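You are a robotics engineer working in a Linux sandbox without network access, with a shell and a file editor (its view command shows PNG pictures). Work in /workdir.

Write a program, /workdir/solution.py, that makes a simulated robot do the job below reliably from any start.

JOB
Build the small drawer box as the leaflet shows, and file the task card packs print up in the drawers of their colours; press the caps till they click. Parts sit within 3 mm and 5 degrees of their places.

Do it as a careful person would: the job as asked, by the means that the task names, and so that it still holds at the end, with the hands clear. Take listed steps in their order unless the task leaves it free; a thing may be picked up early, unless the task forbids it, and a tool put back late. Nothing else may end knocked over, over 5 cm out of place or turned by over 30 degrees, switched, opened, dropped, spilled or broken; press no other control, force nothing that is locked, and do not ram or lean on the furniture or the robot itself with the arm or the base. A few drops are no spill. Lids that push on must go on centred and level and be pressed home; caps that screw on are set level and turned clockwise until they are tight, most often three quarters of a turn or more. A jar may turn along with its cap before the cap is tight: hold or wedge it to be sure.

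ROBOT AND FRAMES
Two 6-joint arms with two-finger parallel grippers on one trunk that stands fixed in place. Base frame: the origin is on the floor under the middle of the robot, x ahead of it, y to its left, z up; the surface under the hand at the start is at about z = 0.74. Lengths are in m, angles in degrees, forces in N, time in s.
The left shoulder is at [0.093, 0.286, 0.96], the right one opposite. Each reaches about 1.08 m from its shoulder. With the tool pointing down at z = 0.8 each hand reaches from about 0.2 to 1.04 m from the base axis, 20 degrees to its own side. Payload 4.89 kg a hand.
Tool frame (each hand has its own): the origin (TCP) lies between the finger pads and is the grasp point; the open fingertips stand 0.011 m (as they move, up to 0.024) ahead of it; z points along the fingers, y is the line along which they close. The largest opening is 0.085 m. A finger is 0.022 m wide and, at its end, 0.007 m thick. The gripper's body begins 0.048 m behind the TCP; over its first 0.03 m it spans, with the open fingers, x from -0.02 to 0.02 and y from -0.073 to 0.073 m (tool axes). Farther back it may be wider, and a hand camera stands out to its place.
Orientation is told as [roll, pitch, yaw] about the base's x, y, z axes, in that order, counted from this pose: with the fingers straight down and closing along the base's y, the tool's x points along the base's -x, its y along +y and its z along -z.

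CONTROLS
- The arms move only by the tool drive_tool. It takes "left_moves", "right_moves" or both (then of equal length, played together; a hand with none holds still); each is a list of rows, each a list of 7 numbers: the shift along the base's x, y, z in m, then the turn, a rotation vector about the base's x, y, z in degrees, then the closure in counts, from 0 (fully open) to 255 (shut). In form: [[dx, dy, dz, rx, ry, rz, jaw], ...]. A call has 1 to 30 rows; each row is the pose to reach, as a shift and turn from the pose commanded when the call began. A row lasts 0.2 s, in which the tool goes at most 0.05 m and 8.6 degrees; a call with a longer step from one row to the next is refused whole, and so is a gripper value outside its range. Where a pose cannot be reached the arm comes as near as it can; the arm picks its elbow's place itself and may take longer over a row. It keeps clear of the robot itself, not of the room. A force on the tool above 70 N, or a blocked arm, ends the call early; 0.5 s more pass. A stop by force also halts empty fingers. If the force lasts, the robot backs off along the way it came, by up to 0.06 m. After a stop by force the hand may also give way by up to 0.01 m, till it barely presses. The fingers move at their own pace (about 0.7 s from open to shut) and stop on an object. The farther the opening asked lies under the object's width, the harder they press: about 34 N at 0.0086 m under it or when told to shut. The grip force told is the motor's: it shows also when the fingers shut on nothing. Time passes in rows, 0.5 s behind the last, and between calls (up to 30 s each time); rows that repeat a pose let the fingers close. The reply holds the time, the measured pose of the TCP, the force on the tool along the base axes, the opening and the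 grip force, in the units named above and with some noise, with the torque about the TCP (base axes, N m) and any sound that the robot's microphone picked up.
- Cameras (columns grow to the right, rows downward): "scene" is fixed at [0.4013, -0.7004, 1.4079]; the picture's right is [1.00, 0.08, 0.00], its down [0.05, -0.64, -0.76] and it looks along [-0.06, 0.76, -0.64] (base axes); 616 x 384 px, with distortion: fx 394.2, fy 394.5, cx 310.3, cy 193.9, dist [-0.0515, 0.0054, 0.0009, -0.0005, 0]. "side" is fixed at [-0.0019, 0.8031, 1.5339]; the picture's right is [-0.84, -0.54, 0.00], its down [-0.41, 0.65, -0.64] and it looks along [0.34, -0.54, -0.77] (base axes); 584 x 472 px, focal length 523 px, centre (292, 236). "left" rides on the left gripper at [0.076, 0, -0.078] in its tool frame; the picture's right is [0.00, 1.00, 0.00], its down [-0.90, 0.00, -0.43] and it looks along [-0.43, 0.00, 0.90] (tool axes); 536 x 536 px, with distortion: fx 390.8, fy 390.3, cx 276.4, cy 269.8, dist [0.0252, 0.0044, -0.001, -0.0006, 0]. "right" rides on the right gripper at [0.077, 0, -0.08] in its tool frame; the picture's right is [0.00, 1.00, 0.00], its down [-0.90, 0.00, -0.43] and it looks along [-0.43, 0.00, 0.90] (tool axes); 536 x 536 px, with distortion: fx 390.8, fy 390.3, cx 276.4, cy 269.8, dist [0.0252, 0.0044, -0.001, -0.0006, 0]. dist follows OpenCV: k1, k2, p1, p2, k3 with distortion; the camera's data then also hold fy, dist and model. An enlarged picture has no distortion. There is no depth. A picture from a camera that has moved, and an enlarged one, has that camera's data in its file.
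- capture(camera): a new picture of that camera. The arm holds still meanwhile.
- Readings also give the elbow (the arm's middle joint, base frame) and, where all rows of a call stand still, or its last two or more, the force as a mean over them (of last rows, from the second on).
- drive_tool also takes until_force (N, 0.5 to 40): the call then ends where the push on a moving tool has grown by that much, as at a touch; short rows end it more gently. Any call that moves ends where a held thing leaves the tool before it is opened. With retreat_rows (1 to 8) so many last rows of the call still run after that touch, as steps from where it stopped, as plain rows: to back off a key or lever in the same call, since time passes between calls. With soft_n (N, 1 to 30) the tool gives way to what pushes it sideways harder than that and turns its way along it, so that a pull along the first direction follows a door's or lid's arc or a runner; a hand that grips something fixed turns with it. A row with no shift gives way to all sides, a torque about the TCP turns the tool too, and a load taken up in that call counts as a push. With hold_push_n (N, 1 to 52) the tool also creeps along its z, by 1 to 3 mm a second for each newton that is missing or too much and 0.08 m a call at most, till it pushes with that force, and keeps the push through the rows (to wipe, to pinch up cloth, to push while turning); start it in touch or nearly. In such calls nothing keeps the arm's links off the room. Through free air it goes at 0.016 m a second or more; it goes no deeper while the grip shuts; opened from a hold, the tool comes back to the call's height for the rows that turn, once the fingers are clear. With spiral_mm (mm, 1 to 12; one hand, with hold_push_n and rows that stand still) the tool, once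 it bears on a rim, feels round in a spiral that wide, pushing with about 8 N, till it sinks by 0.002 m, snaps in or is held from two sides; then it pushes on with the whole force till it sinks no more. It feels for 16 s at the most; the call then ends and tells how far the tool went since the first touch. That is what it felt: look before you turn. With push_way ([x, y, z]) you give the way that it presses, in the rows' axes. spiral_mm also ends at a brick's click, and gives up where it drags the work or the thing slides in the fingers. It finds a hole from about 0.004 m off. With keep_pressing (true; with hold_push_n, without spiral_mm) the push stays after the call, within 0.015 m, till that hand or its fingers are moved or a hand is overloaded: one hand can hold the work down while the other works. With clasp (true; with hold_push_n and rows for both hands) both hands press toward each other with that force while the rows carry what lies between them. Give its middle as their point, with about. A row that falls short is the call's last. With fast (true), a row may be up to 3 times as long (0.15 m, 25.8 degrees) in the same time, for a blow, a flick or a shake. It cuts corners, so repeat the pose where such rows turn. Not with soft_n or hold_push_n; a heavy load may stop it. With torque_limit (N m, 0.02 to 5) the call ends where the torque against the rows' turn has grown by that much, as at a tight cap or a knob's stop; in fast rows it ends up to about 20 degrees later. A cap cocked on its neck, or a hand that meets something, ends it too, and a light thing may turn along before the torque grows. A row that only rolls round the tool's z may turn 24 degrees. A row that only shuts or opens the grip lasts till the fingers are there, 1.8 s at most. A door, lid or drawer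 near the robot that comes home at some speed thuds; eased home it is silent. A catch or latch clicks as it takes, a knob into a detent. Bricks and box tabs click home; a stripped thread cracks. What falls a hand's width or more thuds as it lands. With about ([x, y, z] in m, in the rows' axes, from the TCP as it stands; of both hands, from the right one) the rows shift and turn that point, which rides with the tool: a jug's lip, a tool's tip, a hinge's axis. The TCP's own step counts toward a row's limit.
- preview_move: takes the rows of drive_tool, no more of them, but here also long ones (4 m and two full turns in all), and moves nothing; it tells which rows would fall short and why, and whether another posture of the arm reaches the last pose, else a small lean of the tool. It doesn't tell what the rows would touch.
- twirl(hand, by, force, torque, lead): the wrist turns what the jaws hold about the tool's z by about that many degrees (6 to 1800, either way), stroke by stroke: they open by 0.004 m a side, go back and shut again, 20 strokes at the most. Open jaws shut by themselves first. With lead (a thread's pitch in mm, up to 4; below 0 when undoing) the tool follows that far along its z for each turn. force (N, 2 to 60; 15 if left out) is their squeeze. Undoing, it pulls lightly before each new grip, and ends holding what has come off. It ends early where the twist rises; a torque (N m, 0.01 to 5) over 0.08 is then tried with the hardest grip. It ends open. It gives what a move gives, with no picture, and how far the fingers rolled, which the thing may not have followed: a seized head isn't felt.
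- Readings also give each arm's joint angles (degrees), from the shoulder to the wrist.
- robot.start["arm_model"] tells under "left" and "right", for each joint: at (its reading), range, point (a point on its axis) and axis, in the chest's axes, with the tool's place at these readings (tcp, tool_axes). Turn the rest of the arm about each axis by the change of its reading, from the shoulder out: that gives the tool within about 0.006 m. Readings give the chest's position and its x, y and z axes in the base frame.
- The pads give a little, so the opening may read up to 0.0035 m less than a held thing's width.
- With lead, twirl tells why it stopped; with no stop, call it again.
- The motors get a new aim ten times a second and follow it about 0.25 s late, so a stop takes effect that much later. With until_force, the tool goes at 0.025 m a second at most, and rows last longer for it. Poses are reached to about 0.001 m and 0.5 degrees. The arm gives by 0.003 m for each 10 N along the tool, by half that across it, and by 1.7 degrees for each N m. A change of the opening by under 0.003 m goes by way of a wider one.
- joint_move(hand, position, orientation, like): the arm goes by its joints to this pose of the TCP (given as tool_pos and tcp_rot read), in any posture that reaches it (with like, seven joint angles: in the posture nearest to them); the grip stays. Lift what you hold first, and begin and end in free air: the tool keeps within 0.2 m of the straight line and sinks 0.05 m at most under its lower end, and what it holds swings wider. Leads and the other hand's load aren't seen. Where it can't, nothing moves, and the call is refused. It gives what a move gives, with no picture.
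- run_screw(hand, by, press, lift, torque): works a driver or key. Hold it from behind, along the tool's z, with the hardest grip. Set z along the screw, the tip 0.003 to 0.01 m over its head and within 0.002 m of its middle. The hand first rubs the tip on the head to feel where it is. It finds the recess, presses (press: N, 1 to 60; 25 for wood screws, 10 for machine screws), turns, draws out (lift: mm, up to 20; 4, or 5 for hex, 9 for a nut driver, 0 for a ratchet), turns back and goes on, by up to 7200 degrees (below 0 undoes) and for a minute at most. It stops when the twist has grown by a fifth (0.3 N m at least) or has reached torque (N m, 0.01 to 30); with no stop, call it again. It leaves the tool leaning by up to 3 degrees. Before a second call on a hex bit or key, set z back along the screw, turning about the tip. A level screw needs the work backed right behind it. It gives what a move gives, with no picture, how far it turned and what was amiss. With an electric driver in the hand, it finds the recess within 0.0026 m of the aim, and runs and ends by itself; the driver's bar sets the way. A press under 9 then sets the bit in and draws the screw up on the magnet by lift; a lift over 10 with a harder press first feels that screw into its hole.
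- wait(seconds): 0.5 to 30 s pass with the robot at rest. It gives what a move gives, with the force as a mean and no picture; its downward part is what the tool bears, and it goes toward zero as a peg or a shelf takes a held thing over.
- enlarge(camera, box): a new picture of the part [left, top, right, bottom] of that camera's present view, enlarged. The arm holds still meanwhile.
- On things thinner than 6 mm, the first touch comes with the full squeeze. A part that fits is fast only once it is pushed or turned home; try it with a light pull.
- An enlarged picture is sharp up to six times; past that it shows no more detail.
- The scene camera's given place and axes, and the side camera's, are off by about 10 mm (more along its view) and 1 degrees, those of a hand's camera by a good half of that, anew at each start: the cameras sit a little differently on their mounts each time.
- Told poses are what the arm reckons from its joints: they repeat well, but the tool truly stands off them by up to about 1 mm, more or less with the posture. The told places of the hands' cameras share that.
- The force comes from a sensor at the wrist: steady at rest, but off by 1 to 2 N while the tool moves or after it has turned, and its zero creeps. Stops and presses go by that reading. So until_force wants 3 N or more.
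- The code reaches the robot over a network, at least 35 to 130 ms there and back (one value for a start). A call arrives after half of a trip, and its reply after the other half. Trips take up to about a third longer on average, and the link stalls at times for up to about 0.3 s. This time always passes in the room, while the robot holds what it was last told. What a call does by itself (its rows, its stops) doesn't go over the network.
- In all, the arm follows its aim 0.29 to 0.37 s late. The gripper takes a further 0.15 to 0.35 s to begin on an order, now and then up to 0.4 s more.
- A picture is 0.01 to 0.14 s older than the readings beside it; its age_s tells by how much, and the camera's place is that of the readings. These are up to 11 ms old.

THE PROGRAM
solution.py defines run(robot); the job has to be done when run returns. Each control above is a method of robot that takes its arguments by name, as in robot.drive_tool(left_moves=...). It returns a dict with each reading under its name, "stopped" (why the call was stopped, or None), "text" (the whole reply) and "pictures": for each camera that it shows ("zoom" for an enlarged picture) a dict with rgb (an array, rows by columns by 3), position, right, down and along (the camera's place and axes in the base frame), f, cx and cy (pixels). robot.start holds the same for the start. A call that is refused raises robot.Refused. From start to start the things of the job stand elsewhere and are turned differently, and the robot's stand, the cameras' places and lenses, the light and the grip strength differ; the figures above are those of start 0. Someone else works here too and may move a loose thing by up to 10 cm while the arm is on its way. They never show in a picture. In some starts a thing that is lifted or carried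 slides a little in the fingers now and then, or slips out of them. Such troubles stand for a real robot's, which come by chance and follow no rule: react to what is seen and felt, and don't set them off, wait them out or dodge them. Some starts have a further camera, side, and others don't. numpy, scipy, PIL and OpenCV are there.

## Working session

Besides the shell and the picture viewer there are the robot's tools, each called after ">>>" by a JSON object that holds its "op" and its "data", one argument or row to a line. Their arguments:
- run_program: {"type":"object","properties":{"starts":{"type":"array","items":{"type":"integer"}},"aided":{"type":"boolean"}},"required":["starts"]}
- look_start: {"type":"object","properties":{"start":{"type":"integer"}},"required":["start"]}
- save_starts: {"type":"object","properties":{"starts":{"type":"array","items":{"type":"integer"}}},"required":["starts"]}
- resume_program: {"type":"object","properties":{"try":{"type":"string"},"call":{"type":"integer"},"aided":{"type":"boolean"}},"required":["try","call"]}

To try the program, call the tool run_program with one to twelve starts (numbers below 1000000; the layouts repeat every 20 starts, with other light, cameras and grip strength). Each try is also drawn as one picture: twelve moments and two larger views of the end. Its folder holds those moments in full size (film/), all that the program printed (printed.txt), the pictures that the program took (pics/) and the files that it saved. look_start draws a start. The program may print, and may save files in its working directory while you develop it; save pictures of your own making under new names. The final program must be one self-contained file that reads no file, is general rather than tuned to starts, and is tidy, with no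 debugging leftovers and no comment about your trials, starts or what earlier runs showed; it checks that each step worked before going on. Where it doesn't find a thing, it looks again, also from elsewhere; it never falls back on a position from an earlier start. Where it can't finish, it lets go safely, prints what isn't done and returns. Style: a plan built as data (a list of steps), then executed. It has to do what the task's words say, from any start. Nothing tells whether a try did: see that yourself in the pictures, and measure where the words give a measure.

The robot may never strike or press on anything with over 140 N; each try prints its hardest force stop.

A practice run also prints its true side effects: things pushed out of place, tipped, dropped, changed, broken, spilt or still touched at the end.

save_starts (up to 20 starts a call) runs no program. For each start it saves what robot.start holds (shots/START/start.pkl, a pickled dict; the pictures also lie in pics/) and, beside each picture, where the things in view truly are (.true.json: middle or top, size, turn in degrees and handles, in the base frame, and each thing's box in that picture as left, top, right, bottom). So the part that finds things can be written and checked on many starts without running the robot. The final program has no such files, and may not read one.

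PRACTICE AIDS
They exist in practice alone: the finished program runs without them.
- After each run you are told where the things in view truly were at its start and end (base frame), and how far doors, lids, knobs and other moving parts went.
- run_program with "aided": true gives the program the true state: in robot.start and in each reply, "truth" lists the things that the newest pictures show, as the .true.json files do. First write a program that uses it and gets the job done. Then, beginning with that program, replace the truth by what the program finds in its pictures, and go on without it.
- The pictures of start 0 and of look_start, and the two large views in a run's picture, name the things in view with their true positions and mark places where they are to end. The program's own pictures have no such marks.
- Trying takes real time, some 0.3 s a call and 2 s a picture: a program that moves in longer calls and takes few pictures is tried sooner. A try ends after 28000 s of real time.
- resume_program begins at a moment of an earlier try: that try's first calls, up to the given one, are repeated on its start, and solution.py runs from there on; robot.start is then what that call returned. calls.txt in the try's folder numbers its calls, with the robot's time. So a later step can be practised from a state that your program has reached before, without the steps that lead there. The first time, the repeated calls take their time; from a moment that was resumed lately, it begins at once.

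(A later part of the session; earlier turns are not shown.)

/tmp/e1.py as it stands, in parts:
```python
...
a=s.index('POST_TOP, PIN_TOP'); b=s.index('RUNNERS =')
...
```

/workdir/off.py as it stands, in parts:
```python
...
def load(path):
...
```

```bash
cd /workdir; ls runs/049_start1011/pics/*.png | sed 's/.*\///' | sort -n | tail -70 | tr '\n' ' '; echo; awk '{print $1,$2,$4}' runs/049_start1011/calls.txt | sed -n 1120,1300p | awk '{printf "%s:%s ", $1, substr($3,1,3)}'; echo; cat devtail.py | head -120
```

```text
1298_left.png 1303_left.png 1306_left.png 1309_zoom.png 1312_zoom.png 1315_zoom.png 1318_zoom.png 1321_left.png 1324_left.png 1327_left.png 1330_left.png 1333_left.png 1336_left.png 1339_left.png 1344_right.png 1347_right.png 1350_right.png 1353_right.png 1356_right.png 1360_right.png 1363_right.png 1368_left.png 1371_left.png 1377_left.png 1380_left.png 1383_left.png 1386_left.png 1392_left.png 1395_left.png 1399_zoom.png 1402_zoom.png 1405_left.png 1408_left.png 1411_left.png 1414_left.png 1417_left.png 1420_left.png 1423_left.png 1428_right.png 1431_right.png 1434_right.png 1437_right.png 1440_right.png 1443_right.png 1446_right.png 1451_left.png 1454_left.png 1461_left.png 1464_left.png 1467_left.png 1472_left.png 1476_left.png 1479_left.png 1482_zoom.png 1485_zoom.png 1488_zoom.png 1491_zoom.png 1494_left.png 1497_left.png 1500_left.png 1503_left.png 1506_left.png 1509_left.png 1512_left.png 1518_right.png 1521_right.png 1524_right.png 1529_right.png 1532_right.png 1535_right.png 
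1120:dri 1121:dri 1122:dri 1123:dri 1124:dri 1125:dri 1126:dri 1127:dri 1128:enl 1129:pre 1130:dri 1131:pre 1132:dri 1133:cap 1134:pre 1135:dri 1136:cap 1137:pre 1138:pre 1139:pre 1140:dri 1141:dri 1142:cap 1143:pre 1144:dri 1145:cap 1146:pre 1147:dri 1148:cap 1149:pre 1150:dri 1151:cap 1152:pre 1153:pre 1154:pre 1155:dri 1156:dri 1157:cap 1158:pre 1159:dri 1160:cap 1161:pre 1162:dri 1163:enl 1164:pre 1165:dri 1166:enl 1167:pre 1168:dri 1169:enl 1170:pre 1171:dri 1172:enl 1173:pre 1174:dri 1175:cap 1176:pre 1177:dri 1178:cap 1179:pre 1180:dri 1181:cap 1182:pre 1183:dri 1184:cap 1185:pre 1186:dri 1187:cap 1188:pre 1189:dri 1190:cap 1191:pre 1192:dri 1193:cap 1194:pre 1195:dri 1196:pre 1197:dri 1198:cap 1199:pre 1200:dri 1201:cap 1202:pre 1203:dri 1204:cap 1205:pre 1206:pre 1207:pre 1208:dri 1209:cap 1210:pre 1211:dri 1212:cap 1213:pre 1214:dri 1215:cap 1216:pre 1217:dri 1218:pre 1219:dri 1220:cap 1221:pre 1222:dri 1223:cap 1224:pre 1225:pre 1226:pre 1227:dri 1228:dri 1229:cap 1230:pre 1231:dri 1232:cap 1233:pre 1234:dri 1235:cap 1236:pre 1237:pre 1238:pre 1239:dri 1240:cap 1241:pre 1242:dri 1243:dri 1244:cap 1245:pre 1246:dri 1247:cap 1248:pre 1249:dri 1250:enl 1251:pre 1252:dri 1253:enl 1254:pre 1255:dri 1256:enl 1257:pre 1258:dri 1259:enl 1260:pre 1261:dri 1262:cap 1263:pre 1264:dri 1265:cap 1266:pre 1267:dri 1268:cap 1269:pre 1270:dri 1271:cap 1272:pre 1273:dri 1274:cap 1275:pre 1276:dri 1277:cap 1278:pre 1279:dri 1280:cap 1281:pre 1282:dri 1283:pre 1284:dri 1285:cap 1286:pre 1287:dri 1288:cap 1289:pre 1290:dri 1291:cap 1292:pre 1293:dri 1294:cap 1295:pre 1296:dri 1297:cap 1298:pre 1299:dri 1300:cap 


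# ======== development only
import pickle, time, traceback, os, sys
np.set_printoptions(precision=1,suppress=True,linewidth=170)
def vec(T): return np.r_[T[:3,3],rotation_of(T)]
LOG=open('log.txt','w',buffering=1)
def log(*a): print(*a,file=LOG)
os.makedirs('v',exist_ok=True)
_T=Counter(); _N=Counter(); RESUME=None; LAX=False
_n=[0]; _truth=[None]; _calls=[0]
_vi=View.__init__
def _init(self,hand,picture):
    _vi(self,hand,picture); self.n=-1; self.truth=_truth[0]
    if 'position' in picture:
        self.n=_n[0]; _n[0]+=1
        pic={k:v for k,v in picture.items() if k!='rgb'}; pic['png']=cv2.imencode('.jpg',np.asarray(picture['rgb']),[1,98,cv2.IMWRITE_JPEG_SAMPLING_FACTOR,cv2.IMWRITE_JPEG_SAMPLING_FACTOR_444])[1]
        pickle.dump(dict(hand=hand.name,pose=hand.pose,gap=hand.gap,picture=pic,truth=_truth[0]),open(f'v/{self.n}.pkl','wb'))
View.__init__=_init
_fit=fit; _k=[0]
KINDS={'frame':FRAME,'side':SIDE,'back':BACK,'drawer':DRAWER,'pack':PACK,'plate':PLATE,'cap':CAP}
def _name(shape): return next((n for n,k in KINDS.items() if k.shape is shape),None)
def fit(shape,guess,views,spread,others=(),**kw):
    r=_fit(shape,guess,views,spread,others,**kw); nm=_name(shape)
    if views and views[0].n>=0 and not (sys._getframe(1).f_code.co_name=='measure' and sys._getframe(2).f_locals.get('found') and r.support<.85):
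        _k[0]+=1; r.k=_k[0]
        if _quiet[0]<2 or sys._getframe(2).f_locals.get('best') is None or sys._getframe(2).f_locals['best'].pose is guess: pickle.dump(dict(name=nm or vars(shape),guess=guess,views=[v.n for v in views],spread=spread,kw=kw,others=[(s.solids,p) for s,p in others],pose=r.pose),open(f'v/f{_k[0]}.pkl','wb'))
        pickle.dump({h.name:(h.mount,h.white) for h in _B[0].hands},open('v/hands.pkl','wb'))
        f=sys._getframe(1)
        while f.f_code.co_name in ('<genexpr>','settle','identify','confirm','<listcomp>'): f=f.f_back
        if not _quiet[0]: log(f'  fit{_k[0]} {f.f_code.co_name} {nm} v{[v.n for v in views]} s={r.support:.2f} n={sum(len(m[1]) for m in r.matches)} d={vec(inverse(guess)@r.pose)} at {r.pose[:3,3]}')
    return r
_quiet=[0]; _id=identify
def identify(kind,guess,views,others):
    k=_k[0]; _quiet[0]=1
    try: r=_id(kind,guess,views,others)
    finally: _quiet[0]=0
    f=sys._getframe(1)
    while f.f_code.co_name in ('<genexpr>','confirm','<listcomp>'): f=f.f_back
    log(f'  fit{getattr(r,"k",0)} {f.f_code.co_name} id {kind.name} s={r.support:.2f} n={sum(len(m[1]) for m in r.matches)} d={vec(inverse(guess)@r.pose)} at {r.pose[:3,3]} tilt {tilt_of(r.pose):.0f}'); return r
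_sw=sweep
def sweep(kind,guess,*a):
    k=_k[0]; _quiet[0]=2
    try: r=_sw(kind,guess,*a)
    finally: _quiet[0]=0
    log(f'  fit{getattr(r,"k",0)} sweep {kind.name} x{_k[0]-k} s={r.support:.2f} n={sum(len(m[1]) for m in r.matches)} d={vec(inverse(guess)@r.pose)} at {r.pose[:3,3]}'); return r
_ag=agreement
def agreement(*a):
    r=_ag(*a); log(f'    agree {r:.2f}'); return r
class Spy:
    def __init__(s,r):
        s.r=r; s.start=r.start; s.Refused=r.Refused
        if RESUME: s.start=dict(r.start,pictures={n:s.capture(camera=n)['pictures'][n] for n in ('left','right')})
    def __getattr__(s,n):
        def call(**kw):
            _calls[0]+=1
            t=time.time(); r=getattr(s.r,n)(**kw); _T[n]+=time.time()-t; _N[n]+=1; _truth[0]=r.get('truth',_truth[0])
            if n=='drive_tool':
                h='left' if 'left_moves' in kw else 'right'; o={k:v for k,v in kw.items() if 'moves' not in k}
                f=sys._getframe(1)
                while f.f_code.co_name in ('drive','move','grip','_dr'): f=f.f_back
                extra={k:v for k,v in r.items() if 'sound' in k or 'hear' in k}
                log(f"    #{_calls[0]} {f.f_code.co_name} {h[0]} {np.array(r[h+'_tool_pos'])*1000} F{np.array(r[h+'_wrist_force'])} g{r[h+'_finger_gap']*1000:.1f}",o or '',(r['stopped'] or '')[:90],extra or '',[l for l in r['text'].split('\n') if any(w in l for w in ('click','thud','sound'))] or '')
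            if n=='preview_move' and 'fall short' in r['text']: log('    PREVIEW',list(kw),len(list(kw.values())[0]),r['text'][:400].replace('\n',' | '))
            return r
        return call
def _save(b,text):
    if b.site is not None and not any(h.load for h in b.hands) and not os.path.exists(f'v/{text}.state'): pickle.dump(dict(parts=[(t.offset,b.parts.index(t.carrier) if t.carrier in b.parts else None,t.lost) for t in b.parts],hands=[(h.mount,h.white,h.jaw) for h in b.hands],leaflet=b.leaflet.pose,boards=[(t.name,t.kind.bounds,t.pose) for t in b.boards],racks=[(t.name,t.kind.bounds,t.pose) for t in b.racks],bound=[t.bound and (b.parts.index(t.bound[0]),t.bound[1]) for t in b.parts],site=b.site,area=b.area),open(f'v/{text}.state','wb'))
def _load(b,run,text):
    d=pickle.load(open(f'/workdir/runs/{run}/v/{text}.state','rb'))
    for t,(o,c,l) in zip(b.parts,d['parts']): t.offset,t.carrier,t.lost=o,None if c is None else b.parts[c],l
    for h,x in zip(b.hands,d['hands']): h.mount,h.white,h.jaw=x
    b.leaflet=Thing(LEAFLET,offset=d['leaflet'],lost=False); b.boards=[fixture(*x) for x in d['boards']]; b.site,b.area=d['site'],d['area']; b.racks=[fixture(*x) for x in d['racks']]
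    for t in b.caps: t.fast=bool(t.carrier)
    for t,x in zip(b.parts,d['bound']): t.bound=x and (b.parts[x[0]],x[1])
_B=[None]; _mp=make_plan; _run=run
def make_plan(bench):
    _B[0]=bench; plan=_mp(bench); t0=time.time()
    def wrapped(step):
        def action(*a):
            log(f'STEP {step.text} t={time.time()-t0:.0f} cpu={time.process_time():.0f} call={_calls[0]}')
            _save(bench,_calls[0])
            try:
                step.action(*a)
                if a[1:] and a[1].carrier: log('  SEAT',step.text,vec(a[1].offset))
            except Exception as e:
                log('  FAIL',step.text,':',repr(e),[f'{f.name}:{f.lineno}' for f in traceback.extract_tb(e.__traceback__)[1:]])
                if not (LAX and 'sit in its place' in str(e)): raise
        return Step(step.text,action,step.done,step.arguments,step.patience)
    if RESUME:
        _load(bench,*RESUME)
    return [wrapped(s) for s in plan if not any(w in s.text for w in SKIP)]
def run(robot):
    t0=time.time()
    try: _run(Spy(robot))
    except Exception as e: print(repr(e)); log(traceback.format_exc())
    log(f'END t={time.time()-t0:.0f} cpu={time.process_time():.0f} pics={_n[0]}',{k:(_N[k],round(v)) for k,v in _T.items()})
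_trace=Bench.trace
def _tr(self,thing,views):
    log(f'  TRACE {self.parts.index(thing)} v{[v.n for v in views]} {thing.name}'); r=_trace(self,thing,views)
    key={'top plate':'plate'}.get(thing.kind.name,thing.kind.name); c=apply(thing.pose,thing.kind.middle)
    X=sorted((x for v in views for x in v.truth or [] if key in x['name'] and (thing.colour or '') in x['name'] and (key!='drawer' or 'frame' not in x['name'])),key=lambda x:np.linalg.norm(np.array(x['centre'])*1000-c))
    log(f'  TRACED {thing.name} {r} at {c} tilt {tilt_of(thing.pose):.0f} truth',[(x['centre'],x['tilt']) for x in X[:1]]); return r
Bench.trace=_tr
_take=Bench.take
def _tk(self,thing,goals,holds):
    r=_take(self,thing,goals,holds)
    if r and (holds is thing.kind.all_grips or tilt_of(thing.pose)>10): log(f'  RESCUE {thing.name} tilt {tilt_of(thing.pose):.0f} -> {tilt_of(r[1]):.0f} tool {tilt_of(r[0].pose@DOWN):.0f} -> {tilt_of(holding(*r)@DOWN):.0f} gap {r[0].gap:.0f}')
    return r
Bench.take=_tk
```

```bash
cd /workdir; python3 - <<'E'
import cv2,numpy as np,glob,re
d='runs/049_start1011/pics/'
fs=sorted(glob.glob(d+'*.png'),key=lambda f:int(re.findall(r'(\d+)_\w+\.png',f)[0]))
fs=[f for f in fs if 1175<=int(re.findall(r'(\d+)_\w+\.png',f)[0])<=1325]
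print([f.split('/')[-1] for f in fs])
ims=[]
for f in fs[:48]:
    im=cv2.resize(cv2.imread(f),(200,200)); cv2.putText(im,f.split('/')[-1][:-4],(2,14),0,0.45,(0,255,255),1); ims.append(im)
while len(ims)%8: ims.append(np.zeros_like(ims[0]))
cv2.imwrite('v/a.jpg',np.vstack([np.hstack(ims[i:i+8]) for i in range(0,len(ims),8)]))
E
```

```text
['1184_zoom.png', '1189_left.png', '1192_left.png', '1198_left.png', '1201_left.png', '1204_left.png', '1207_left.png', '1214_left.png', '1217_left.png', '1220_zoom.png', '1223_zoom.png', '1226_zoom.png', '1229_zoom.png', '1232_left.png', '1235_left.png', '1238_left.png', '1241_left.png', '1244_left.png', '1247_left.png', '1250_left.png', '1255_right.png', '1258_right.png', '1261_right.png', '1267_right.png', '1270_right.png', '1273_right.png', '1278_left.png', '1281_left.png', '1287_left.png', '1290_left.png', '1293_left.png', '1298_left.png', '1303_left.png', '1306_left.png', '1309_zoom.png', '1312_zoom.png', '1315_zoom.png', '1318_zoom.png', '1321_left.png', '1324_left.png']
```

View /workdir/v/a.jpg

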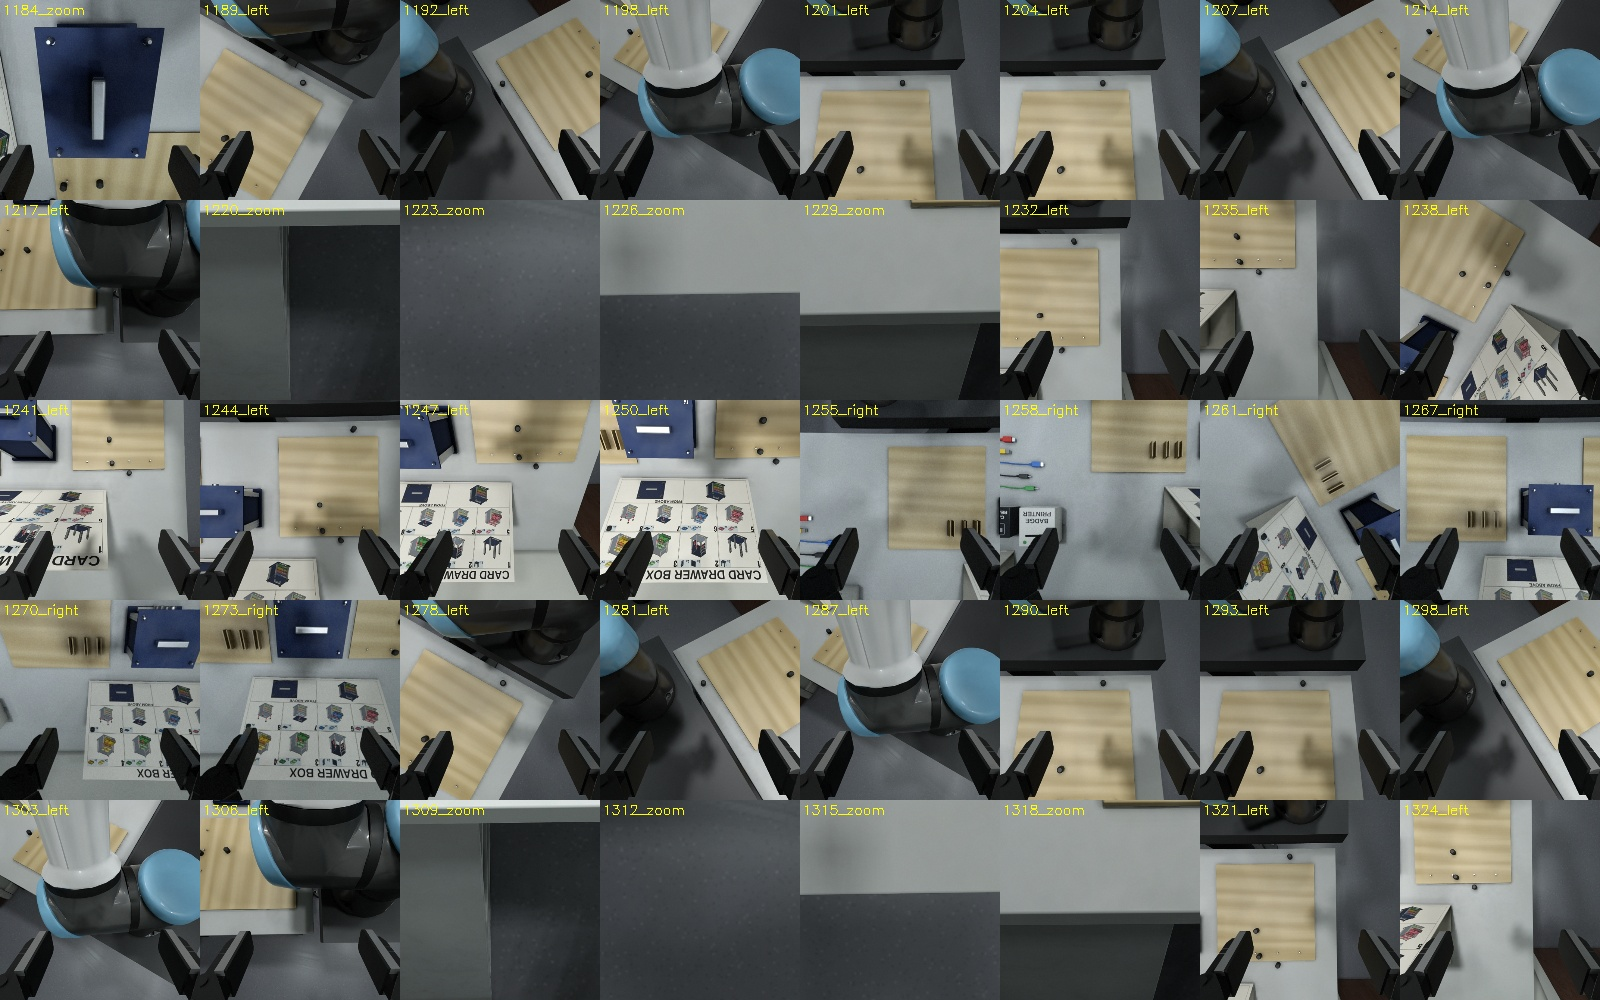

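```bash
cd /workdir; sed -n 1,330p src/a_core.py
```

```text
"""Builds the card drawer box and files the task card packs in it.

Lengths are in mm and angles in degrees; poses are 4 x 4 matrices in the base frame.
"""
import itertools
from collections import Counter
from dataclasses import dataclass, field
from functools import cached_property, lru_cache

import cv2
import numpy as np
from scipy.optimize import least_squares
from scipy.spatial.transform import Rotation

# ---------------------------------------------------------------- poses


def shift(x=0.0, y=0.0, z=0.0):
    pose = np.eye(4)
    pose[:3, 3] = x, y, z
    return pose


def turn(x=0.0, y=0.0, z=0.0):
    pose = np.eye(4)
    pose[:3, :3] = cv2.Rodrigues(np.radians([x, y, z]))[0]
    return pose


def inverse(pose):
    return np.linalg.inv(pose)


def apply(pose, points):
    return np.asarray(points, float) @ pose[:3, :3].T + pose[:3, 3]


def unit(vectors):
    return vectors / np.maximum(np.linalg.norm(vectors, axis=-1, keepdims=True), 1e-9)


def wrap(angle, period=360.0):
    return (angle + period / 2) % period - period / 2


def rotation_of(pose):
    return Rotation.from_matrix(pose[:3, :3]).as_rotvec(degrees=True)


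def yaw_of(pose):
    return np.degrees(np.arctan2(pose[1, 0] - pose[0, 1], pose[0, 0] + pose[1, 1]))


def tilt_of(pose):
    return np.degrees(np.arccos(np.clip(pose[2, 2], -1, 1)))


def level(x, y, z, yaw=0.0):
    return shift(x, y, z) @ turn(z=yaw)


def raised(pose, height):
    return shift(z=height) @ pose


def backed(tool, way):
    """The tool drawn back upward, within the plane of its pads."""
    return tool @ shift(*way * unit(tool[2, :3] * [1, 0, 1]))


def distance(a, b):
    return np.linalg.norm(a[:3, 3] - b[:3, 3])


def angle(a, b):
    return np.linalg.norm(rotation_of(a @ inverse(b)))


def between(a, b, step, swing):
    """Poses on the straight way from a to b, at most step and swing apart."""
    move, spin = b[:3, 3] - a[:3, 3], rotation_of(inverse(a) @ b)
    count = int(max(np.linalg.norm(move) / step, np.linalg.norm(spin) / swing)) + 1
    return [shift(*move * k / count) @ a @ turn(*spin * k / count) for k in range(1, count + 1)]


def through(stations, step, swing):
    """Poses on straight ways from station to station, with a pause at each."""
    return [pose for a, b in zip(stations, stations[1:]) for pose in (*between(a, b, step, swing), b)]


# ---------------------------------------------------------------- hands

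DOWN = turn(y=180)
FULL_GAP = 85.3
CAMERA_LEAN = 25.5
CAMERA_MOUNT = shift(77, 0, -80) @ turn(y=-CAMERA_LEAN) @ turn(z=90)


class Setback(Exception):
    """A step did not work out; it may be tried again."""


def tool_pose(x, y, z, yaw=0.0, lean=0.0):
    """The tool pointing down; a positive lean takes the wrist away from the camera's side."""
    return shift(x, y, z) @ turn(z=yaw) @ turn(y=lean) @ DOWN


def fingertip(gap):
    """How far the fingertips stand ahead of the tool's origin at this opening."""
    return np.sqrt(57.5 ** 2 - (gap / 2 - 5.7) ** 2) - 33.1


def skin(solid, spacing):
    """Points all over a solid's faces."""
    spans = [np.linspace(a, b, int(np.ceil((b - a) / spacing)) + 1) for a, b in solid.T]
    points = np.array(list(itertools.product(*spans)))
    return points[((points == solid[0]) | (points == solid[1])).any(axis=1)]


@lru_cache(maxsize=None)
def gripper_points(gap):
    """Points on the fingers, the gripper's body and the camera, in the tool's frame."""
    y, z = gap / 2, fingertip(gap)
    finger = np.vstack([skin(box(11, (y, y + 7.5), (z, z - 38)), 6), skin(box(8, (y, y + 15), (z - 20, z - 45)), 9),
                        skin(box(14, (y, y + 30), (z - 45, z - 62)), 12), skin(box(20, (0, 64 + gap / 9), (z - 64, -90)), 14)])
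    body = [box(45, 45, (-85, -200)), box((-52, 0), 20, (-65, -105)), box((60, 105), 22, (-70, -115))]
    return np.vstack([finger, finger * [1, -1, 1], *(skin(solid, 18) for solid in body)])


class Hand:
    """One arm with its gripper and camera."""

    def __init__(self, robot, name):
        self.robot, self.name = robot, name
        self.side = 1 if name == "left" else -1
        self.base = np.array([60.0, 420.0 * self.side])
        self.rest = tool_pose(290, 850 * self.side, 1080, 40 * self.side)
        self.mount = CAMERA_MOUNT
        self.white = np.ones(3)
        self.lens = robot.start["pictures"][name]
        self.jaw, self.load, self.source, self.clicks = 0, None, None, 0
        self.read(robot.start)

    def read(self, reply):
        self.pose = shift(*np.multiply(reply[self.name + "_tool_pos"], 1000))
        spin = Rotation.from_euler("xyz", reply[self.name + "_tcp_rot"], degrees=True)
        self.pose[:3, :3] = spin.as_matrix() @ DOWN[:3, :3]
        self.gap = reply[self.name + "_finger_gap"] * 1000
        self.force = np.array(reply[self.name + "_wrist_force"])
        self.stopped, self.text = reply["stopped"], reply["text"]
        heard = str(reply.get("heard"))
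        self.clicks += heard.count("snap") - heard.count("pop")

    def rows(self, poses):
        rows, spin = [], np.zeros(3)
        for pose in poses:
            short = rotation_of(pose @ inverse(self.pose))
            spin = min(short, short - 360 * unit(short), key=lambda way: np.linalg.norm(way - spin))
            rows.append([*(pose[:3, 3] - self.pose[:3, 3]) / 1000, *spin, self.jaw])
        return {self.name + "_moves": np.round(rows, 6).tolist()}

    def drive(self, poses, **options):
        """Plays one row for each pose, till they are done or the robot stops."""
        poses = list(poses)
        while poses:
            count = next((k for k, pose in enumerate(poses[:30]) if angle(pose, self.pose) > 170), 30)
            lead_in = between(self.pose, poses[0], 49.5, 8.5)[:-1]
            if lead_in:
                poses = lead_in + poses
                continue
            self.read(self.robot.drive_tool(**self.rows(poses[:count]), **options))
            last, poses = poses[:count][-1], poses[count:]
            if f"{self.name} hand out of reach" in self.text and (distance(last, self.pose) > 8 or angle(last, self.pose) > 3):
                raise Setback(f"the {self.name} hand fell short")
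            if self.stopped and "left the tool" in self.stopped:
                raise Setback(f"something slipped out of the {self.name} hand")
            if self.stopped and not options:
                raise Setback(f"the {self.name} hand was {self.stopped}")
            if self.stopped:
                return

    def move(self, pose, step=45.0, rest=2, **options):
        self.drive(between(self.pose, pose, step, 8) + [pose] * rest, **options)

    def set_gap(self, gap):
        """Sets the opening that the next rows ask for."""
        self.jaw = round(float(np.interp(gap, [0, 18.4, 42.3, 65.2, FULL_GAP], [255, 200, 130, 60, 0])))

    def grip(self, gap):
        self.set_gap(gap)
        self.drive([self.pose])

    def joints(self, pose):
        """Points along the wrist and the near end of the forearm."""
        heading = np.radians(self.heading(pose))
        across, wrist = np.array([-np.sin(heading), np.cos(heading), 0]), apply(pose, [0, 0, -240])
        knuckle = wrist - 100 * unit(np.cross(pose[:3, 2], across))
        return np.array([wrist, knuckle, *(knuckle + across * self.side * out for out in (65, 130))])

    def body(self, pose, gap):
        """Points on the gripper and the wrist with the tool in this pose."""
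        housings = self.joints(pose)[:, None] + 65 * unit(skin(box(1, 1, 1), 1))
        return np.vstack([apply(pose, gripper_points(round(gap))), *housings])

    def heading(self, pose):
        """The tool's yaw at which the wrist joint is in the middle of its range."""
        x, y = apply(pose, [0, 0, -240])[:2] - self.base
        return np.degrees(np.arctan2(y, x) + self.side * np.arcsin(min(1.0, 133 / np.hypot(x, y))))

    def wrist(self, pose):
        return wrap(yaw_of(pose @ DOWN) - self.heading(pose))

    def reaches(self, pose):
        wrist = apply(pose, [0, 0, -240])
        return (np.interp(wrist[2], [1010, 1190], [285, 210]) < np.linalg.norm(wrist[:2] - self.base)
                and np.linalg.norm(wrist[:2] - [130, -410 * self.side]) > 240
                and np.linalg.norm(wrist - [*self.base, 960]) < 855 and abs(self.wrist(pose)) < 168)

    def swing(self, a, b):
        """Poses from a to b that turn the way the wrist allows and keep off the arm's own base.

        A held thing turns about its own middle.
        """
        pivot = shift(*apply(self.load.offset, self.load.kind.middle)) if self.load else np.eye(4)
        yaws = [self.heading(pose) + self.wrist(pose) for pose in (a, b)]
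        leans = [rotation_of(turn(z=-yaw) @ pose @ DOWN) for yaw, pose in zip(yaws, (a, b))]
        start, end = (a @ pivot)[:3, 3], (b @ pivot)[:3, 3]
        nearest = min(290, *(np.linalg.norm(apply(pose, [0, 0, -240])[:2] - self.base) for pose in (a, b)))
        count = int(max(distance(a, b) / 42, (abs(yaws[1] - yaws[0]) + np.linalg.norm(leans[1] - leans[0])) / 8.3)) + 1
        poses = [a]
        for share in np.arange(1, count + 1) / count:
            yaw, lean = yaws[0] + share * (yaws[1] - yaws[0]), leans[0] + share * (leans[1] - leans[0])
            pose = level(*start + share * (end - start), yaw) @ turn(*lean) @ DOWN @ inverse(pivot)
            out = apply(pose, [0, 0, -240])[:2] - self.base
            poses += between(poses[-1], shift(*out * max(0, nearest / np.linalg.norm(out) - 1)) @ pose, 49, 8.4)
        return poses[1:]

    def follows(self, poses):
        """Whether the arm can go through these poses from where it is."""
        try:
            return "fall short" not in self.robot.preview_move(**self.rows(poses[::-(len(poses) // 30 + 1)][::-1]))["text"]
        except self.robot.Refused:
            return True

    def look(self, points=None):
        """A picture from where the hand is, enlarged round these points if there are any."""
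        if points is not None:
            local = apply(inverse(self.pose @ self.mount), points)
            pixels = local[:, :2] / np.maximum(local[:, 2:], 1) * self.lens["f"] + [self.lens["cx"], self.lens["cy"]]
            size = len(self.lens["rgb"])
            low, high = pixels.min(axis=0).clip(0, size), pixels.max(axis=0).clip(0, size)
            width = int(max(*(high - low), size / 5))
            if width < 0.85 * size:
                left, top = ((low + high - width) / 2).clip(0, size - width).astype(int).tolist()
                reply = self.robot.enlarge(camera=self.name, box=[left, top, left + width, top + width])
                return View(self, reply["pictures"]["zoom"])
        return View(self, self.robot.capture(camera=self.name)["pictures"][self.name])
```

```bash
cd /workdir; ls shots | tr '\n' ' '; python3 - <<'E'
import json,glob
for s in range(20):
    caps=set()
    for f in glob.glob(f'shots/{s}/pics/*.true.json'):
        d=json.load(open(f))
        L=d if isinstance(d,list) else d.get('things',d)
        for x in L:
            if 'cap' in x['name']: caps.add(tuple(round(v*1000) for v in x['centre'][:2]))
    print(s,sorted(caps))
E
for r in runs/*start511 runs/*start531 runs/*start551 runs/*start11; do echo $r; grep -a "id cap" $r/log.txt | head -6 | cut -c1-160; done
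```

```text
0 1 10 11 12 13 14 15 16 17 18 19 2 3 4 5 500 501 502 503 504 505 506 507 508 509 510 511 512 513 514 515 516 517 518 519 520 521 522 523 524 525 526 527 528 529 530 531 532 533 534 535 536 537 538 539 540 541 542 543 544 545 546 547 548 549 550 551 552 553 554 555 556 557 558 559 6 7 8 9 0 []
1 []
2 []
3 []
4 []
5 []
6 []
7 []
8 []
9 []
10 []
11 []
12 []
13 []
14 []
15 []
16 []
17 []
18 []
19 []
runs/046_start511
  fit67 spot id cap s=0.93 n=160 d=[ 0.1  2.1 -2.5  0.2 -0.1  0. ] at [207.9 383.8 740.5] tilt 0
  fit82 spot id cap s=0.91 n=351 d=[-0.4 -0.8  2.2  0.2 -0.1 -0. ] at [440.9 275.6 745.2] tilt 0
  fit97 spot id cap s=0.92 n=349 d=[-0.  -0.1  2.8 -0.3  0.1  0. ] at [521.1 283.5 745.8] tilt 0
  fit112 spot id cap s=0.91 n=355 d=[-1.1  0.9 -2.2 -0.1 -0.1  0. ] at [552.6 340.9 740.8] tilt 0
  fit134 spot id cap s=0.38 n=69 d=[  2.1  -7.1   8.  -89.8  -5.1  -0. ] at [779.3 542.4 751. ] tilt 90
  fit150 spot id cap s=0.90 n=63 d=[ -1.1  -9.6   0.9 -81.9 -37.2  -0. ] at [244.8  80.9 743.9] tilt 90
runs/*start531
runs/*start551
runs/035_start11
  fit71 spot id cap s=0.88 n=339 d=[ 0.6 -0.6  3.1  0.  -0.2  0. ] at [441.3 275.4 746.1] tilt 0
  fit86 spot id cap s=0.93 n=161 d=[-2.8 -0.3 -2.5 -0.   0.1  0. ] at [208.4 384.  740.5] tilt 0
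  fit101 spot id cap s=0.91 n=342 d=[-0.1 -0.1  3.4 -0.3  0.1  0. ] at [521.6 283.4 746.4] tilt 0
  fit116 spot id cap s=0.89 n=341 d=[-1.8  1.1 -2.2 -0.  -0.  -0. ] at [553.2 340.4 740.8] tilt 0
  fit137 spot id cap s=0.85 n=75 d=[  0.1  -8.    6.1 -68.4  70.   68.2] at [ 572.  -616.   749.1] tilt 90
  fit157 spot id cap s=0.38 n=59 d=[  3.6  -2.5   0.4  81.5  60.5 -81.5] at [777.  543.7 743.4] tilt 90grep: runs/*start531/log.txt: No such file or directory
grep: runs/*start551/log.txt: No such file or directory
```

```bash
cd /workdir; cat src/c_parts.py; cat runs/035_start11/printed.txt | tail -5; grep -a "STEP" runs/035_start11/log.txt | tail -5
```

```text
# ---------------------------------------------------------------- parts
# Each part has its origin under its middle; x runs across the box and y to its back.

TABLE, BOARD = 740.0, 6.0
COLOURS = ("green", "yellow", "pink", "blue")
SIDES = (1, -1)
FLIPS = (turn(), turn(x=180), turn(y=180), turn(z=180))


def patch(x, y, z, step=6.0):
    """Points that fill a level rectangle."""
    low, high = box(x, y, 0)
    spans = [np.linspace(a, b, int(np.ceil((b - a) / step)) + 1) for a, b in zip(low[:2], high[:2])]
    return np.array(list(itertools.product(*spans, [z])))


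def loop(points, z):
    return [((*a, z), (*b, z)) for a, b in zip(points, points[1:] + points[:1])]


def border(x, y, z):
    return edges(box(x, y, (z, z)))


def short_edges(*solids):
    return [(a, b) for a, b in edges(*solids) if np.linalg.norm(np.subtract(a, b)) < 4]


def dots(lines, spacing=10.0):
    return Shape([], lines, spacing).points


def mirrored(items, axis=0):
    return [*items, *(np.multiply(item, 1 - 2 * np.eye(3)[axis]) for item in items)]


@dataclass(eq=False)
class Kind:
    """A kind of part.

    pattern lists (tint, whether it is there, points); twins are the turns that the pattern can't tell apart,
    and the part itself is the same again after a yaw by period. blocks lists (tint, solid) as seen from any side,
    handles (solid, axis) that the fingers can span, and rests the turns after which it can lie, the better ones first.
    """
    name: str
    shape: Shape
    pattern: list
    twins: tuple = ()
    period: int = 360
    blocks: list = field(default_factory=list)
    grips: list = field(default_factory=list)
    handles: list = field(default_factory=list)
    rests: tuple = (FLIPS[:1],)

    def __post_init__(self):
        self.bounds = np.array([self.shape.solids[:, 0].min(axis=0), self.shape.solids[:, 1].max(axis=0)])
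        self.middle = self.bounds.mean(axis=0)
        self.radius = np.linalg.norm(self.bounds[1] - self.middle)

    @property
    def centre(self):
        """The middle of its bulk, without knobs and handles."""
        return self.blocks[0][1].mean(axis=0)

    def turned(self, pose, spins):
        """The part's poses after each of these turns about its centre."""
        return [pose @ shift(*self.centre) @ spin @ shift(*-self.centre) for spin in spins]

    def resting(self, spin):
        """The pose of the part at rest on the origin after this turn."""
        points = apply(spin, np.vstack([corners(solid) for solid in self.shape.solids]))
        return shift(*-apply(spin, self.centre)[:2], -points[:, 2].min()) @ spin

    @cached_property
    def all_grips(self):
        """Its usual grips, and those for any other way it may lie."""
        return self.grips + [grip for solid, axis in self.handles for grip in pinches(solid, axis) if all(
            clearances(self.shape.solids, apply(grip.pose, gripper_points(gap))).min() > 1.5 for gap in (grip.width + 4, grip.width + 20))]


FLOOR, POST_TOP, PIN_TOP = 12.0, 141.5, 156.0
PINS = [(58.75 * x, 42.5 * y) for y in SIDES for x in SIDES]
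FRONT_POST = [(53.5, -46), (64, -46), (64, -34), (61, -34), (61, -39), (56.5, -39), (56.5, -34), (53.5, -34)]
BACK_POST = [(53.5, 34), (56.5, 34), (56.5, 39), (61, 39), (61, 34), (64, 34), (64, 54), (53.5, 54),
             (53.5, 49.75), (58.5, 49.75), (58.5, 45.25), (53.5, 45.25)]
POSTS = mirrored([box((53.5, 64), span, (FLOOR, POST_TOP)) for span in ((-46, -34), (34, 54))])
BASE = box(70, 60, (0, FLOOR))
FRAME = Kind("frame", Shape(
    [BASE, *POSTS, *(box((x - 2.5, x + 2.5), (y - 2.5, y + 2.5), (POST_TOP, PIN_TOP)) for x, y in PINS)],
    [*edges(BASE), *border(45, (-58.1, -48.9), FLOOR + 0.2), *(line for line in edges(*POSTS) if line[0][2] != line[1][2]),
     *mirrored(loop(FRONT_POST, POST_TOP) + loop(BACK_POST, POST_TOP)) * 3,
     *(line for x, y in PINS for line in ring(x, y, PIN_TOP, 1.6))]),
    [("navy", True, patch(64, (-42, 54), 10, 12)), ("white", True, patch(40, (-54, -53), 10)),
     ("navy", False, dots(border(77, 67, 7), 15))], (turn(z=180),))

PITCH = 33
RUNNERS = [box((-10.25, -5.25), 43, (PITCH * k - 3, PITCH * k)) for k in (1, 2, 3)]
SIDE_SOLIDS = [box(1.75, 38.3, (0, 129)), box((-5.25, -1.75), 33.25, (0, 129)), *RUNNERS]
SIDE = Kind("side panel", Shape(SIDE_SOLIDS, edges(*SIDE_SOLIDS) + short_edges(*SIDE_SOLIDS[:2]) * 6),
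            [*(("navy", True, patch((-2, -2), 31, z)) for z in (125, 112)),
             ("navy", False, np.vstack([patch((-2, -2), (44, 50), 125), patch((-2, -2), (-44, -50), 125)])),
             ("navy", False, np.vstack([patch((x, x), 30, 133) for x in (-11, 7)]))], (turn(z=180),))

BACK_SOLID = box(57.75, 1.75, (0, 129))
BACK = Kind("back panel", Shape([BACK_SOLID], edges(BACK_SOLID) + short_edges(BACK_SOLID) * 12),
            [*(("navy", True, patch(53, 0, z)) for z in (125, 112)),
             ("navy", False, np.vstack(mirrored([patch((63, 69), 0, 125)]))),
             ("navy", False, np.vstack([patch(50, (y, y), 133) for y in (-8, 8)]))], (turn(y=90),), 180)

RIM = 28.0
WALLS = mirrored([box((49.5, 52.5), 43.75, (0, RIM))]) + mirrored([box(52.5, (40.75, 43.75), (0, RIM))], 1)
KNOB_LINES = [*mirrored([((7, -58, 14), (7, -52.5, 14)), ((3.8, -51, 14), (3.8, -44.5, 14))]),
              *(apply(shift(0, y, 14) @ turn(x=90), line) for y, radius in ((-61.25, 5.6), (-51.75, 6.8))
                for line in ring(0, 0, 0, radius)[:6])]
DRAWER = Kind("drawer", Shape(
    [*WALLS, box(52.5, 43.75, (0, 4.7)), box(1.5, 43.75, (0, 16.25)), box(4.5, (-61.25, -51.75), (9.5, 18.5))],
    [*edges(box(52.5, 43.75, (0, RIM))), *border(49.5, 40.75, RIM), *mirrored([((1.5, -40, 16.25), (1.5, 40, 16.25))]),
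     *mirrored(border((1.5, 49.5), 40.75, 4.7)), *KNOB_LINES * 2]),
    [("strong", True, dots(border(46, 37, 22) + border(20, 15, 22))), ("strong", False, dots(border(60, 51, 16)))],
    (*FLIPS[1:], *(turn(z=90) @ flip for flip in FLIPS)))

PACK = Kind("pack", Shape([box(20, 35, (0, 18))], edges(box(20, 35, (0, 18)), *mirrored([box(20, (7, 7), (0, 18))], 1)), 2),
            [("strong", True, patch(16, 4, 18)), *(("pale", True, part) for part in mirrored([patch(16, (12, 31), 18)], 1)),
             ("strong", False, dots(border(27, 14, 18), 6))])

LID = box(70, 56, (0, 5))
PLATE = Kind("top plate", Shape(
    [LID, box(30, 6, (19, 26)), *mirrored([box((22, 30), 5.5, (5, 19))])],
    [*edges(LID), *border(30, 6, 26), *(line for x, y in PINS for line in ring(x, y, 5, 3.9))]),
    [("navy", True, np.vstack(mirrored([patch(64, (18, 50), 4, 12)], 1))), ("metal", True, patch(25, 2, 26)),
     ("navy", False, dots(border(76, 62, 4), 15))], (turn(x=180),), 180)

CAP_RINGS = [ring(0, 0, z, radius, 32) for z, radius in ((0, 8), (12, 8), (15, 5))]
CAP = Kind("cap", Shape(
    [box(5.6, 5.6, (0, 12)), box(7.4, 3, (0, 12)), box(3, 7.4, (0, 12)), box(3.5, 3.5, (0, 15))],
    ring(0, 0, 0, 3.3, 16) + ring(0, 0, 15, 5, 16), 1.5,
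    [*CAP_RINGS[0], *CAP_RINGS[1], *((a, b) for low, high in zip(CAP_RINGS, CAP_RINGS[1:]) for (a, _), (b, _) in zip(low, high))]),
    [("black", True, patch(4, 4, 9, 4)), ("black", False, dots(ring(0, 0, 9, 14, 16)))],
    (turn(), turn(y=180), *(turn(z=yaw) @ turn(y=90) for yaw in range(0, 360, 30))), 30)

FRAME.blocks = [("navy", BASE)]
SIDE.blocks = [("navy", box((-5.25, 1.75), 38, (0, 129)))]
BACK.blocks = [("navy", BACK_SOLID)]
DRAWER.blocks = [("strong", box(52.5, 43.75, (0, RIM)))]
PACK.blocks = [("faint", PACK.bounds), ("strong", box(20, 7, (0, 18)))]
PLATE.blocks = [("navy", LID)]
CAP.blocks = [("black", box(7, 7, (0, 15)))]
# A pack's title and a drawer's knob tell which way round they lie.
MARKS = {PACK: patch(15, (20, 30), 18, 0.5), DRAWER: patch(9, (-62, -50), 16, 0.5)}

RACK = Kind("rack", Shape([box(9, 27, (0, 27))], []), [])
LEAFLET = Kind("leaflet", Shape([box(213, (0, 345), (-260, 0))], []), [])
LEAFLET_PLAN_VIEW = patch((61, 141), (22, 82), 0)


@dataclass(eq=False)
class Grip:
    """The tool's pose on a part, the part's width there and the opening to come with."""
    pose: np.ndarray
    width: float
    opening: float
    cost: float = 0.0


def grips(spots, yaws, width, opening, leans=(0, -12, 12, -25, 25), cost=0.0):
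    """Grips from above whose fingertips end at these spots."""
    return [Grip(tool_pose(x, y, z, yaw, lean) @ shift(z=-fingertip(width) - abs(lean) / 12),
                 width, opening, cost + abs(lean) / 6)
            for x, y, z in spots for yaw in yaws for lean in leans]


def pinches(solid, axis):
    """Grips from all round across this axis of a solid, as deep as they go without reaching past it."""
    size, closing = solid[1] - solid[0], np.eye(3)[axis]
    for way in np.vstack([np.delete(np.eye(3), axis, 0) * side for side in SIDES]):
        across, facing = np.cross(closing, way), shift(*solid.mean(axis=0))
        facing[:3, :3] = np.c_[across, closing, way]
        length, height = abs(size @ across), abs(size @ way)
        count = max(1, int(length / 22))
        for x, yaw, lean in itertools.product(22 * (np.arange(count) - (count - 1) / 2), ALONG, range(-60, 61, 15)):
            z = max(height / 2 - 20, 1.5 - height / 2) + 11 * abs(np.sin(np.radians(lean)))
            yield Grip(facing @ tool_pose(x, 0, z, yaw, lean) @ shift(z=-fingertip(size[axis])),
                       size[axis], min(size[axis] + 15, FULL_GAP), 12 + abs(x) / 10)


ACROSS, ALONG = (90, -90), (0, 180)
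FRAME.grips = grips([(59 * side, y, 112.5) for side in SIDES for y in (-40, 44)], ACROSS, 10.4, 34, (0,))
SIDE.grips = grips([(-1.75, 0, 102.5)], ACROSS, 7, 26, (0, -15, 15))
BACK.grips = grips([(0, 0, 93)], ALONG, 3.5, 24, (0, -15, 15))
FRONT_GRIPS = grips([(x, -42.25, 8) for x in (-23, 23)], ALONG, 3, 22)
DRAWER.grips = (grips([(0, -2, 7)], ACROSS, 3, 22, (0, -12, 12, -22, 22)) + FRONT_GRIPS
                + grips([(x, 42.25, 8) for x in (-23, 23)], ALONG, 3, 22, cost=3))
FOOT_GRIPS = [grip for y, cost in ((-22, 0), (-13, 5)) for opening in (56, 48)
              for grip in grips([(0, y, 7)], ACROSS, 40, opening, cost=cost + (56 - opening) / 2)]
TOUCHES = [Grip(tool_pose(x, y, 27, -90, lean) @ shift(11 * np.sign(lean), 0, -fingertip(8)), 8, 8, abs(x) / 5 - y / 10)
           for x in (-6, 0, 6) for y in (0, -14, -27) for lean in (0, 25, 45)]
PACK.grips = (grips([(0, 0, 4)], ACROSS, 40, 56) + grips([(0, y, 4) for y in (-22, -11, 0, 11, 22)], ACROSS, 40, 48, cost=4)
              + grips([(0, 0, 4)], ALONG, 70, 84, cost=6))
PLATE.grips = grips([(0, 0, 11)], ALONG, 12, 36)
# For a cap that has tipped over: the tool's angle to its axis, and where the fingertips end past and along that axis.
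CAP_SLANTS = ((45, -0.3, 5), (60, 1.8, 8.5), (90, 1.8, 6), (90, 4, 6), (120, 1.8, 4.8), (135, 0, 6.5), (150, 0, 8), (180, 0, 8))
CAP.grips = (grips([(0, 0, 4)], range(0, 360, 30), 16, 32, (0, -15, 15, -28, 28))
             + [Grip(turn(z=yaw) @ tool_pose(-x, 0, z, 0, lean) @ turn(z=roll) @ shift(z=-fingertip(16)), 16, 28, 10 - x)
                for lean, x, z in CAP_SLANTS for yaw in range(0, 360, 30) for roll in ALONG])
PRESSES = [Grip(tool_pose(0, 0, 21, yaw) @ shift(z=-fingertip(0)), 0, 0) for yaw in range(0, 360, 30)]
SHOVES = [Grip(tool_pose(0, 59, z, 90, lean) @ shift(-11, 0, -fingertip(gap)), gap, gap, z / 10 - gap / 20)
          for z in (60, 75) for lean in (17, 27) for gap in (56, 24)]
PUSHES = [tool_pose(0, -43.75, 14.5, -90, lean) @ shift(-11, 0, -fingertip(36)) for lean in (27, 17)]

FRAME.handles = [(post, 0) for post in POSTS]
SIDE.handles = ([(box((-5.25, 1.75), 38, (z - 15, z + 15)), 0) for z in range(15, 129, PITCH)]
                + [(box((-10.25, 2.9), 38.3, (z - 11, z + 11)), 1) for z in range(15, 129, PITCH)])
BACK.handles = [(BACK_SOLID, 1)]
DRAWER.handles = [(wall, np.argmin(wall[1] - wall[0])) for wall in WALLS] + [(DRAWER.blocks[0][1], 2)]
PACK.handles = [(PACK.bounds, axis) for axis in range(3)]
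PLATE.handles = [(LID, 2), (box(30, 6, (7, 26)), 1)]
ON_SIDE = (turn(y=90), turn(y=-90), turn(x=-90), turn(x=90))
SIDE.rests, BACK.rests = (ON_SIDE[:2], (*FLIPS[:2], *ON_SIDE[2:])), (FLIPS[:2], ON_SIDE[:2])
CAP.rests, DRAWER.rests, PACK.rests = ((FLIPS[:1], sides, FLIPS[1:2]) for sides in (
    [turn(y=90) @ turn(z=roll) for roll in range(0, 360, 30)], ON_SIDE[:3], ON_SIDE))
While trying to find what has moved: the side panel is not to be seen.
While trying to find what has moved: the side panel is not to be seen.
While trying to find what has moved: the side panel is not to be seen.
While trying to find what has moved: the side panel is not to be seen.
Not done: find what has moved; slide in side panel 2; start the green drawer on its runners; file green pack 1; file green pack 2; centre green pack 1; centre green pack 2; shut the green drawer; start the yellow drawer on its runners; file yellow pack 1; file yellow pack 2; centre yellow pack 1; centre yellow pack 2; shut the yellow drawer; start the pink drawer on its runners; file pink pack 1; file pink pack 2; centre pink pack 1; centre pink pack 2; shut the pink drawer; start the blue drawer on its runners; file blue pack 1; file blue pack 2; centre blue pack 1; centre blue pack 2; shut the blue drawer; set the top plate on the pins; press on cap 1; press on cap 2; press on cap 3; press on cap 4.
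STEP find what has moved t=729 cpu=81 call=304
STEP find what has moved t=826 cpu=88 call=363
STEP find what has moved t=931 cpu=97 call=426
STEP find what has moved t=1034 cpu=104 call=487
STEP take the hands away t=1136 cpu=115 call=546
```

```bash
cd /workdir; cat t13.py; cat build.sh; cat smoke.py | head -40; ls runs/046_start511/v/*.state runs/035_start11/v/*.state | tr '\n' ' '
```

```text
# which rescue ways exist: t13.py RUN call partIndex
exec(open('/workdir/t11.py').read().split("if __name__=='__main__':\n    pics")[0])
def why(r,c,i):
    b=state(rundir(r),c); t=b.parts[i]; k=t.kind; t.bed(); t0=time.time(); P=free_places(b,t)
    print(r,t.name,np.round(vec(t.pose)),'places',[np.round(p[:2,3]).tolist() for p in P[::8]],'grips',len(k.all_grips))
    C=Counter()
    for g,h in itertools.product(k.all_grips,b.hands):
        tool=t.pose@g.pose
        if tilt_of(tool@DOWN)>=68: continue
        if not(h.reaches(tool) and h.reaches(raised(tool,HOVER))): C['reach']+=1; continue
        pts=np.vstack([h.body(tool,x) for x in (g.opening,g.width)])
        if pts[:,2].min()<TABLE-.5: C['table']+=1; continue
        hit=[o.name for o in b.around(t) if o.distances(pts).min()<.5]
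        C[hit[0] if hit else f'OK{g.width:.0f}/{tilt_of(tool@DOWN):.0f}']+=1
    print('  ',dict(C))
    for spins in k.rests: print('  ways',len(list(itertools.islice(b.ways(t,t.pose,[raised(p@k.resting(s),DROP) for p in P for s in spins],k.all_grips),20))),end='')
    print(f'  {time.time()-t0:.0f}s'); return b,t
if __name__=='__main__':
    for a in (('037_start8',155,2),('037_start16',162,3),('037_start1',384,20),('037_start13',363,19),('037_start13',411,19)): why(*a)
#!/bin/bash
# usage: build.sh final | build.sh dev "skip1,skip2"
cd /workdir; cat src/*.py > solution.py
if [ "$1" != final ]; then cat devtail.py >> solution.py; echo "SKIP=[w for w in '$2'.split(',') if w]" >> solution.py; [ -f extra.py ] && cat extra.py >> solution.py; fi
python3 -m py_compile solution.py && wc -l solution.py
exec(open('/workdir/t11.py').read().split("if __name__=='__main__':\n    pics")[0])
R=rundir('035_start11'); V=[getview(R,n) for n in range(15)]
b=Bench(types.SimpleNamespace(start=pickle.load(open('shots/0/start.pkl','rb'))))
for v in V: v.hand=b.hands[v.hand.name=='right']
b.overview=lambda h:[v for v in V[:13] if v.hand is h]; b.look_at=lambda *a,**k:V[13:]
survey(b); print('survey ok',b.site[:2,3]); one(R,180,None,(40,41,42,43),None)
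runs/035_start11/v/104.state runs/035_start11/v/138.state runs/035_start11/v/164.state runs/035_start11/v/180.state runs/035_start11/v/243.state runs/035_start11/v/304.state runs/035_start11/v/363.state runs/035_start11/v/426.state runs/035_start11/v/487.state runs/035_start11/v/546.state runs/035_start11/v/62.state runs/046_start511/v/128.state runs/046_start511/v/144.state runs/046_start511/v/156.state runs/046_start511/v/161.state runs/046_start511/v/173.state runs/046_start511/v/221.state runs/046_start511/v/237.state runs/046_start511/v/267.state runs/046_start511/v/318.state runs/046_start511/v/52.state runs/046_start511/v/94.state 
```

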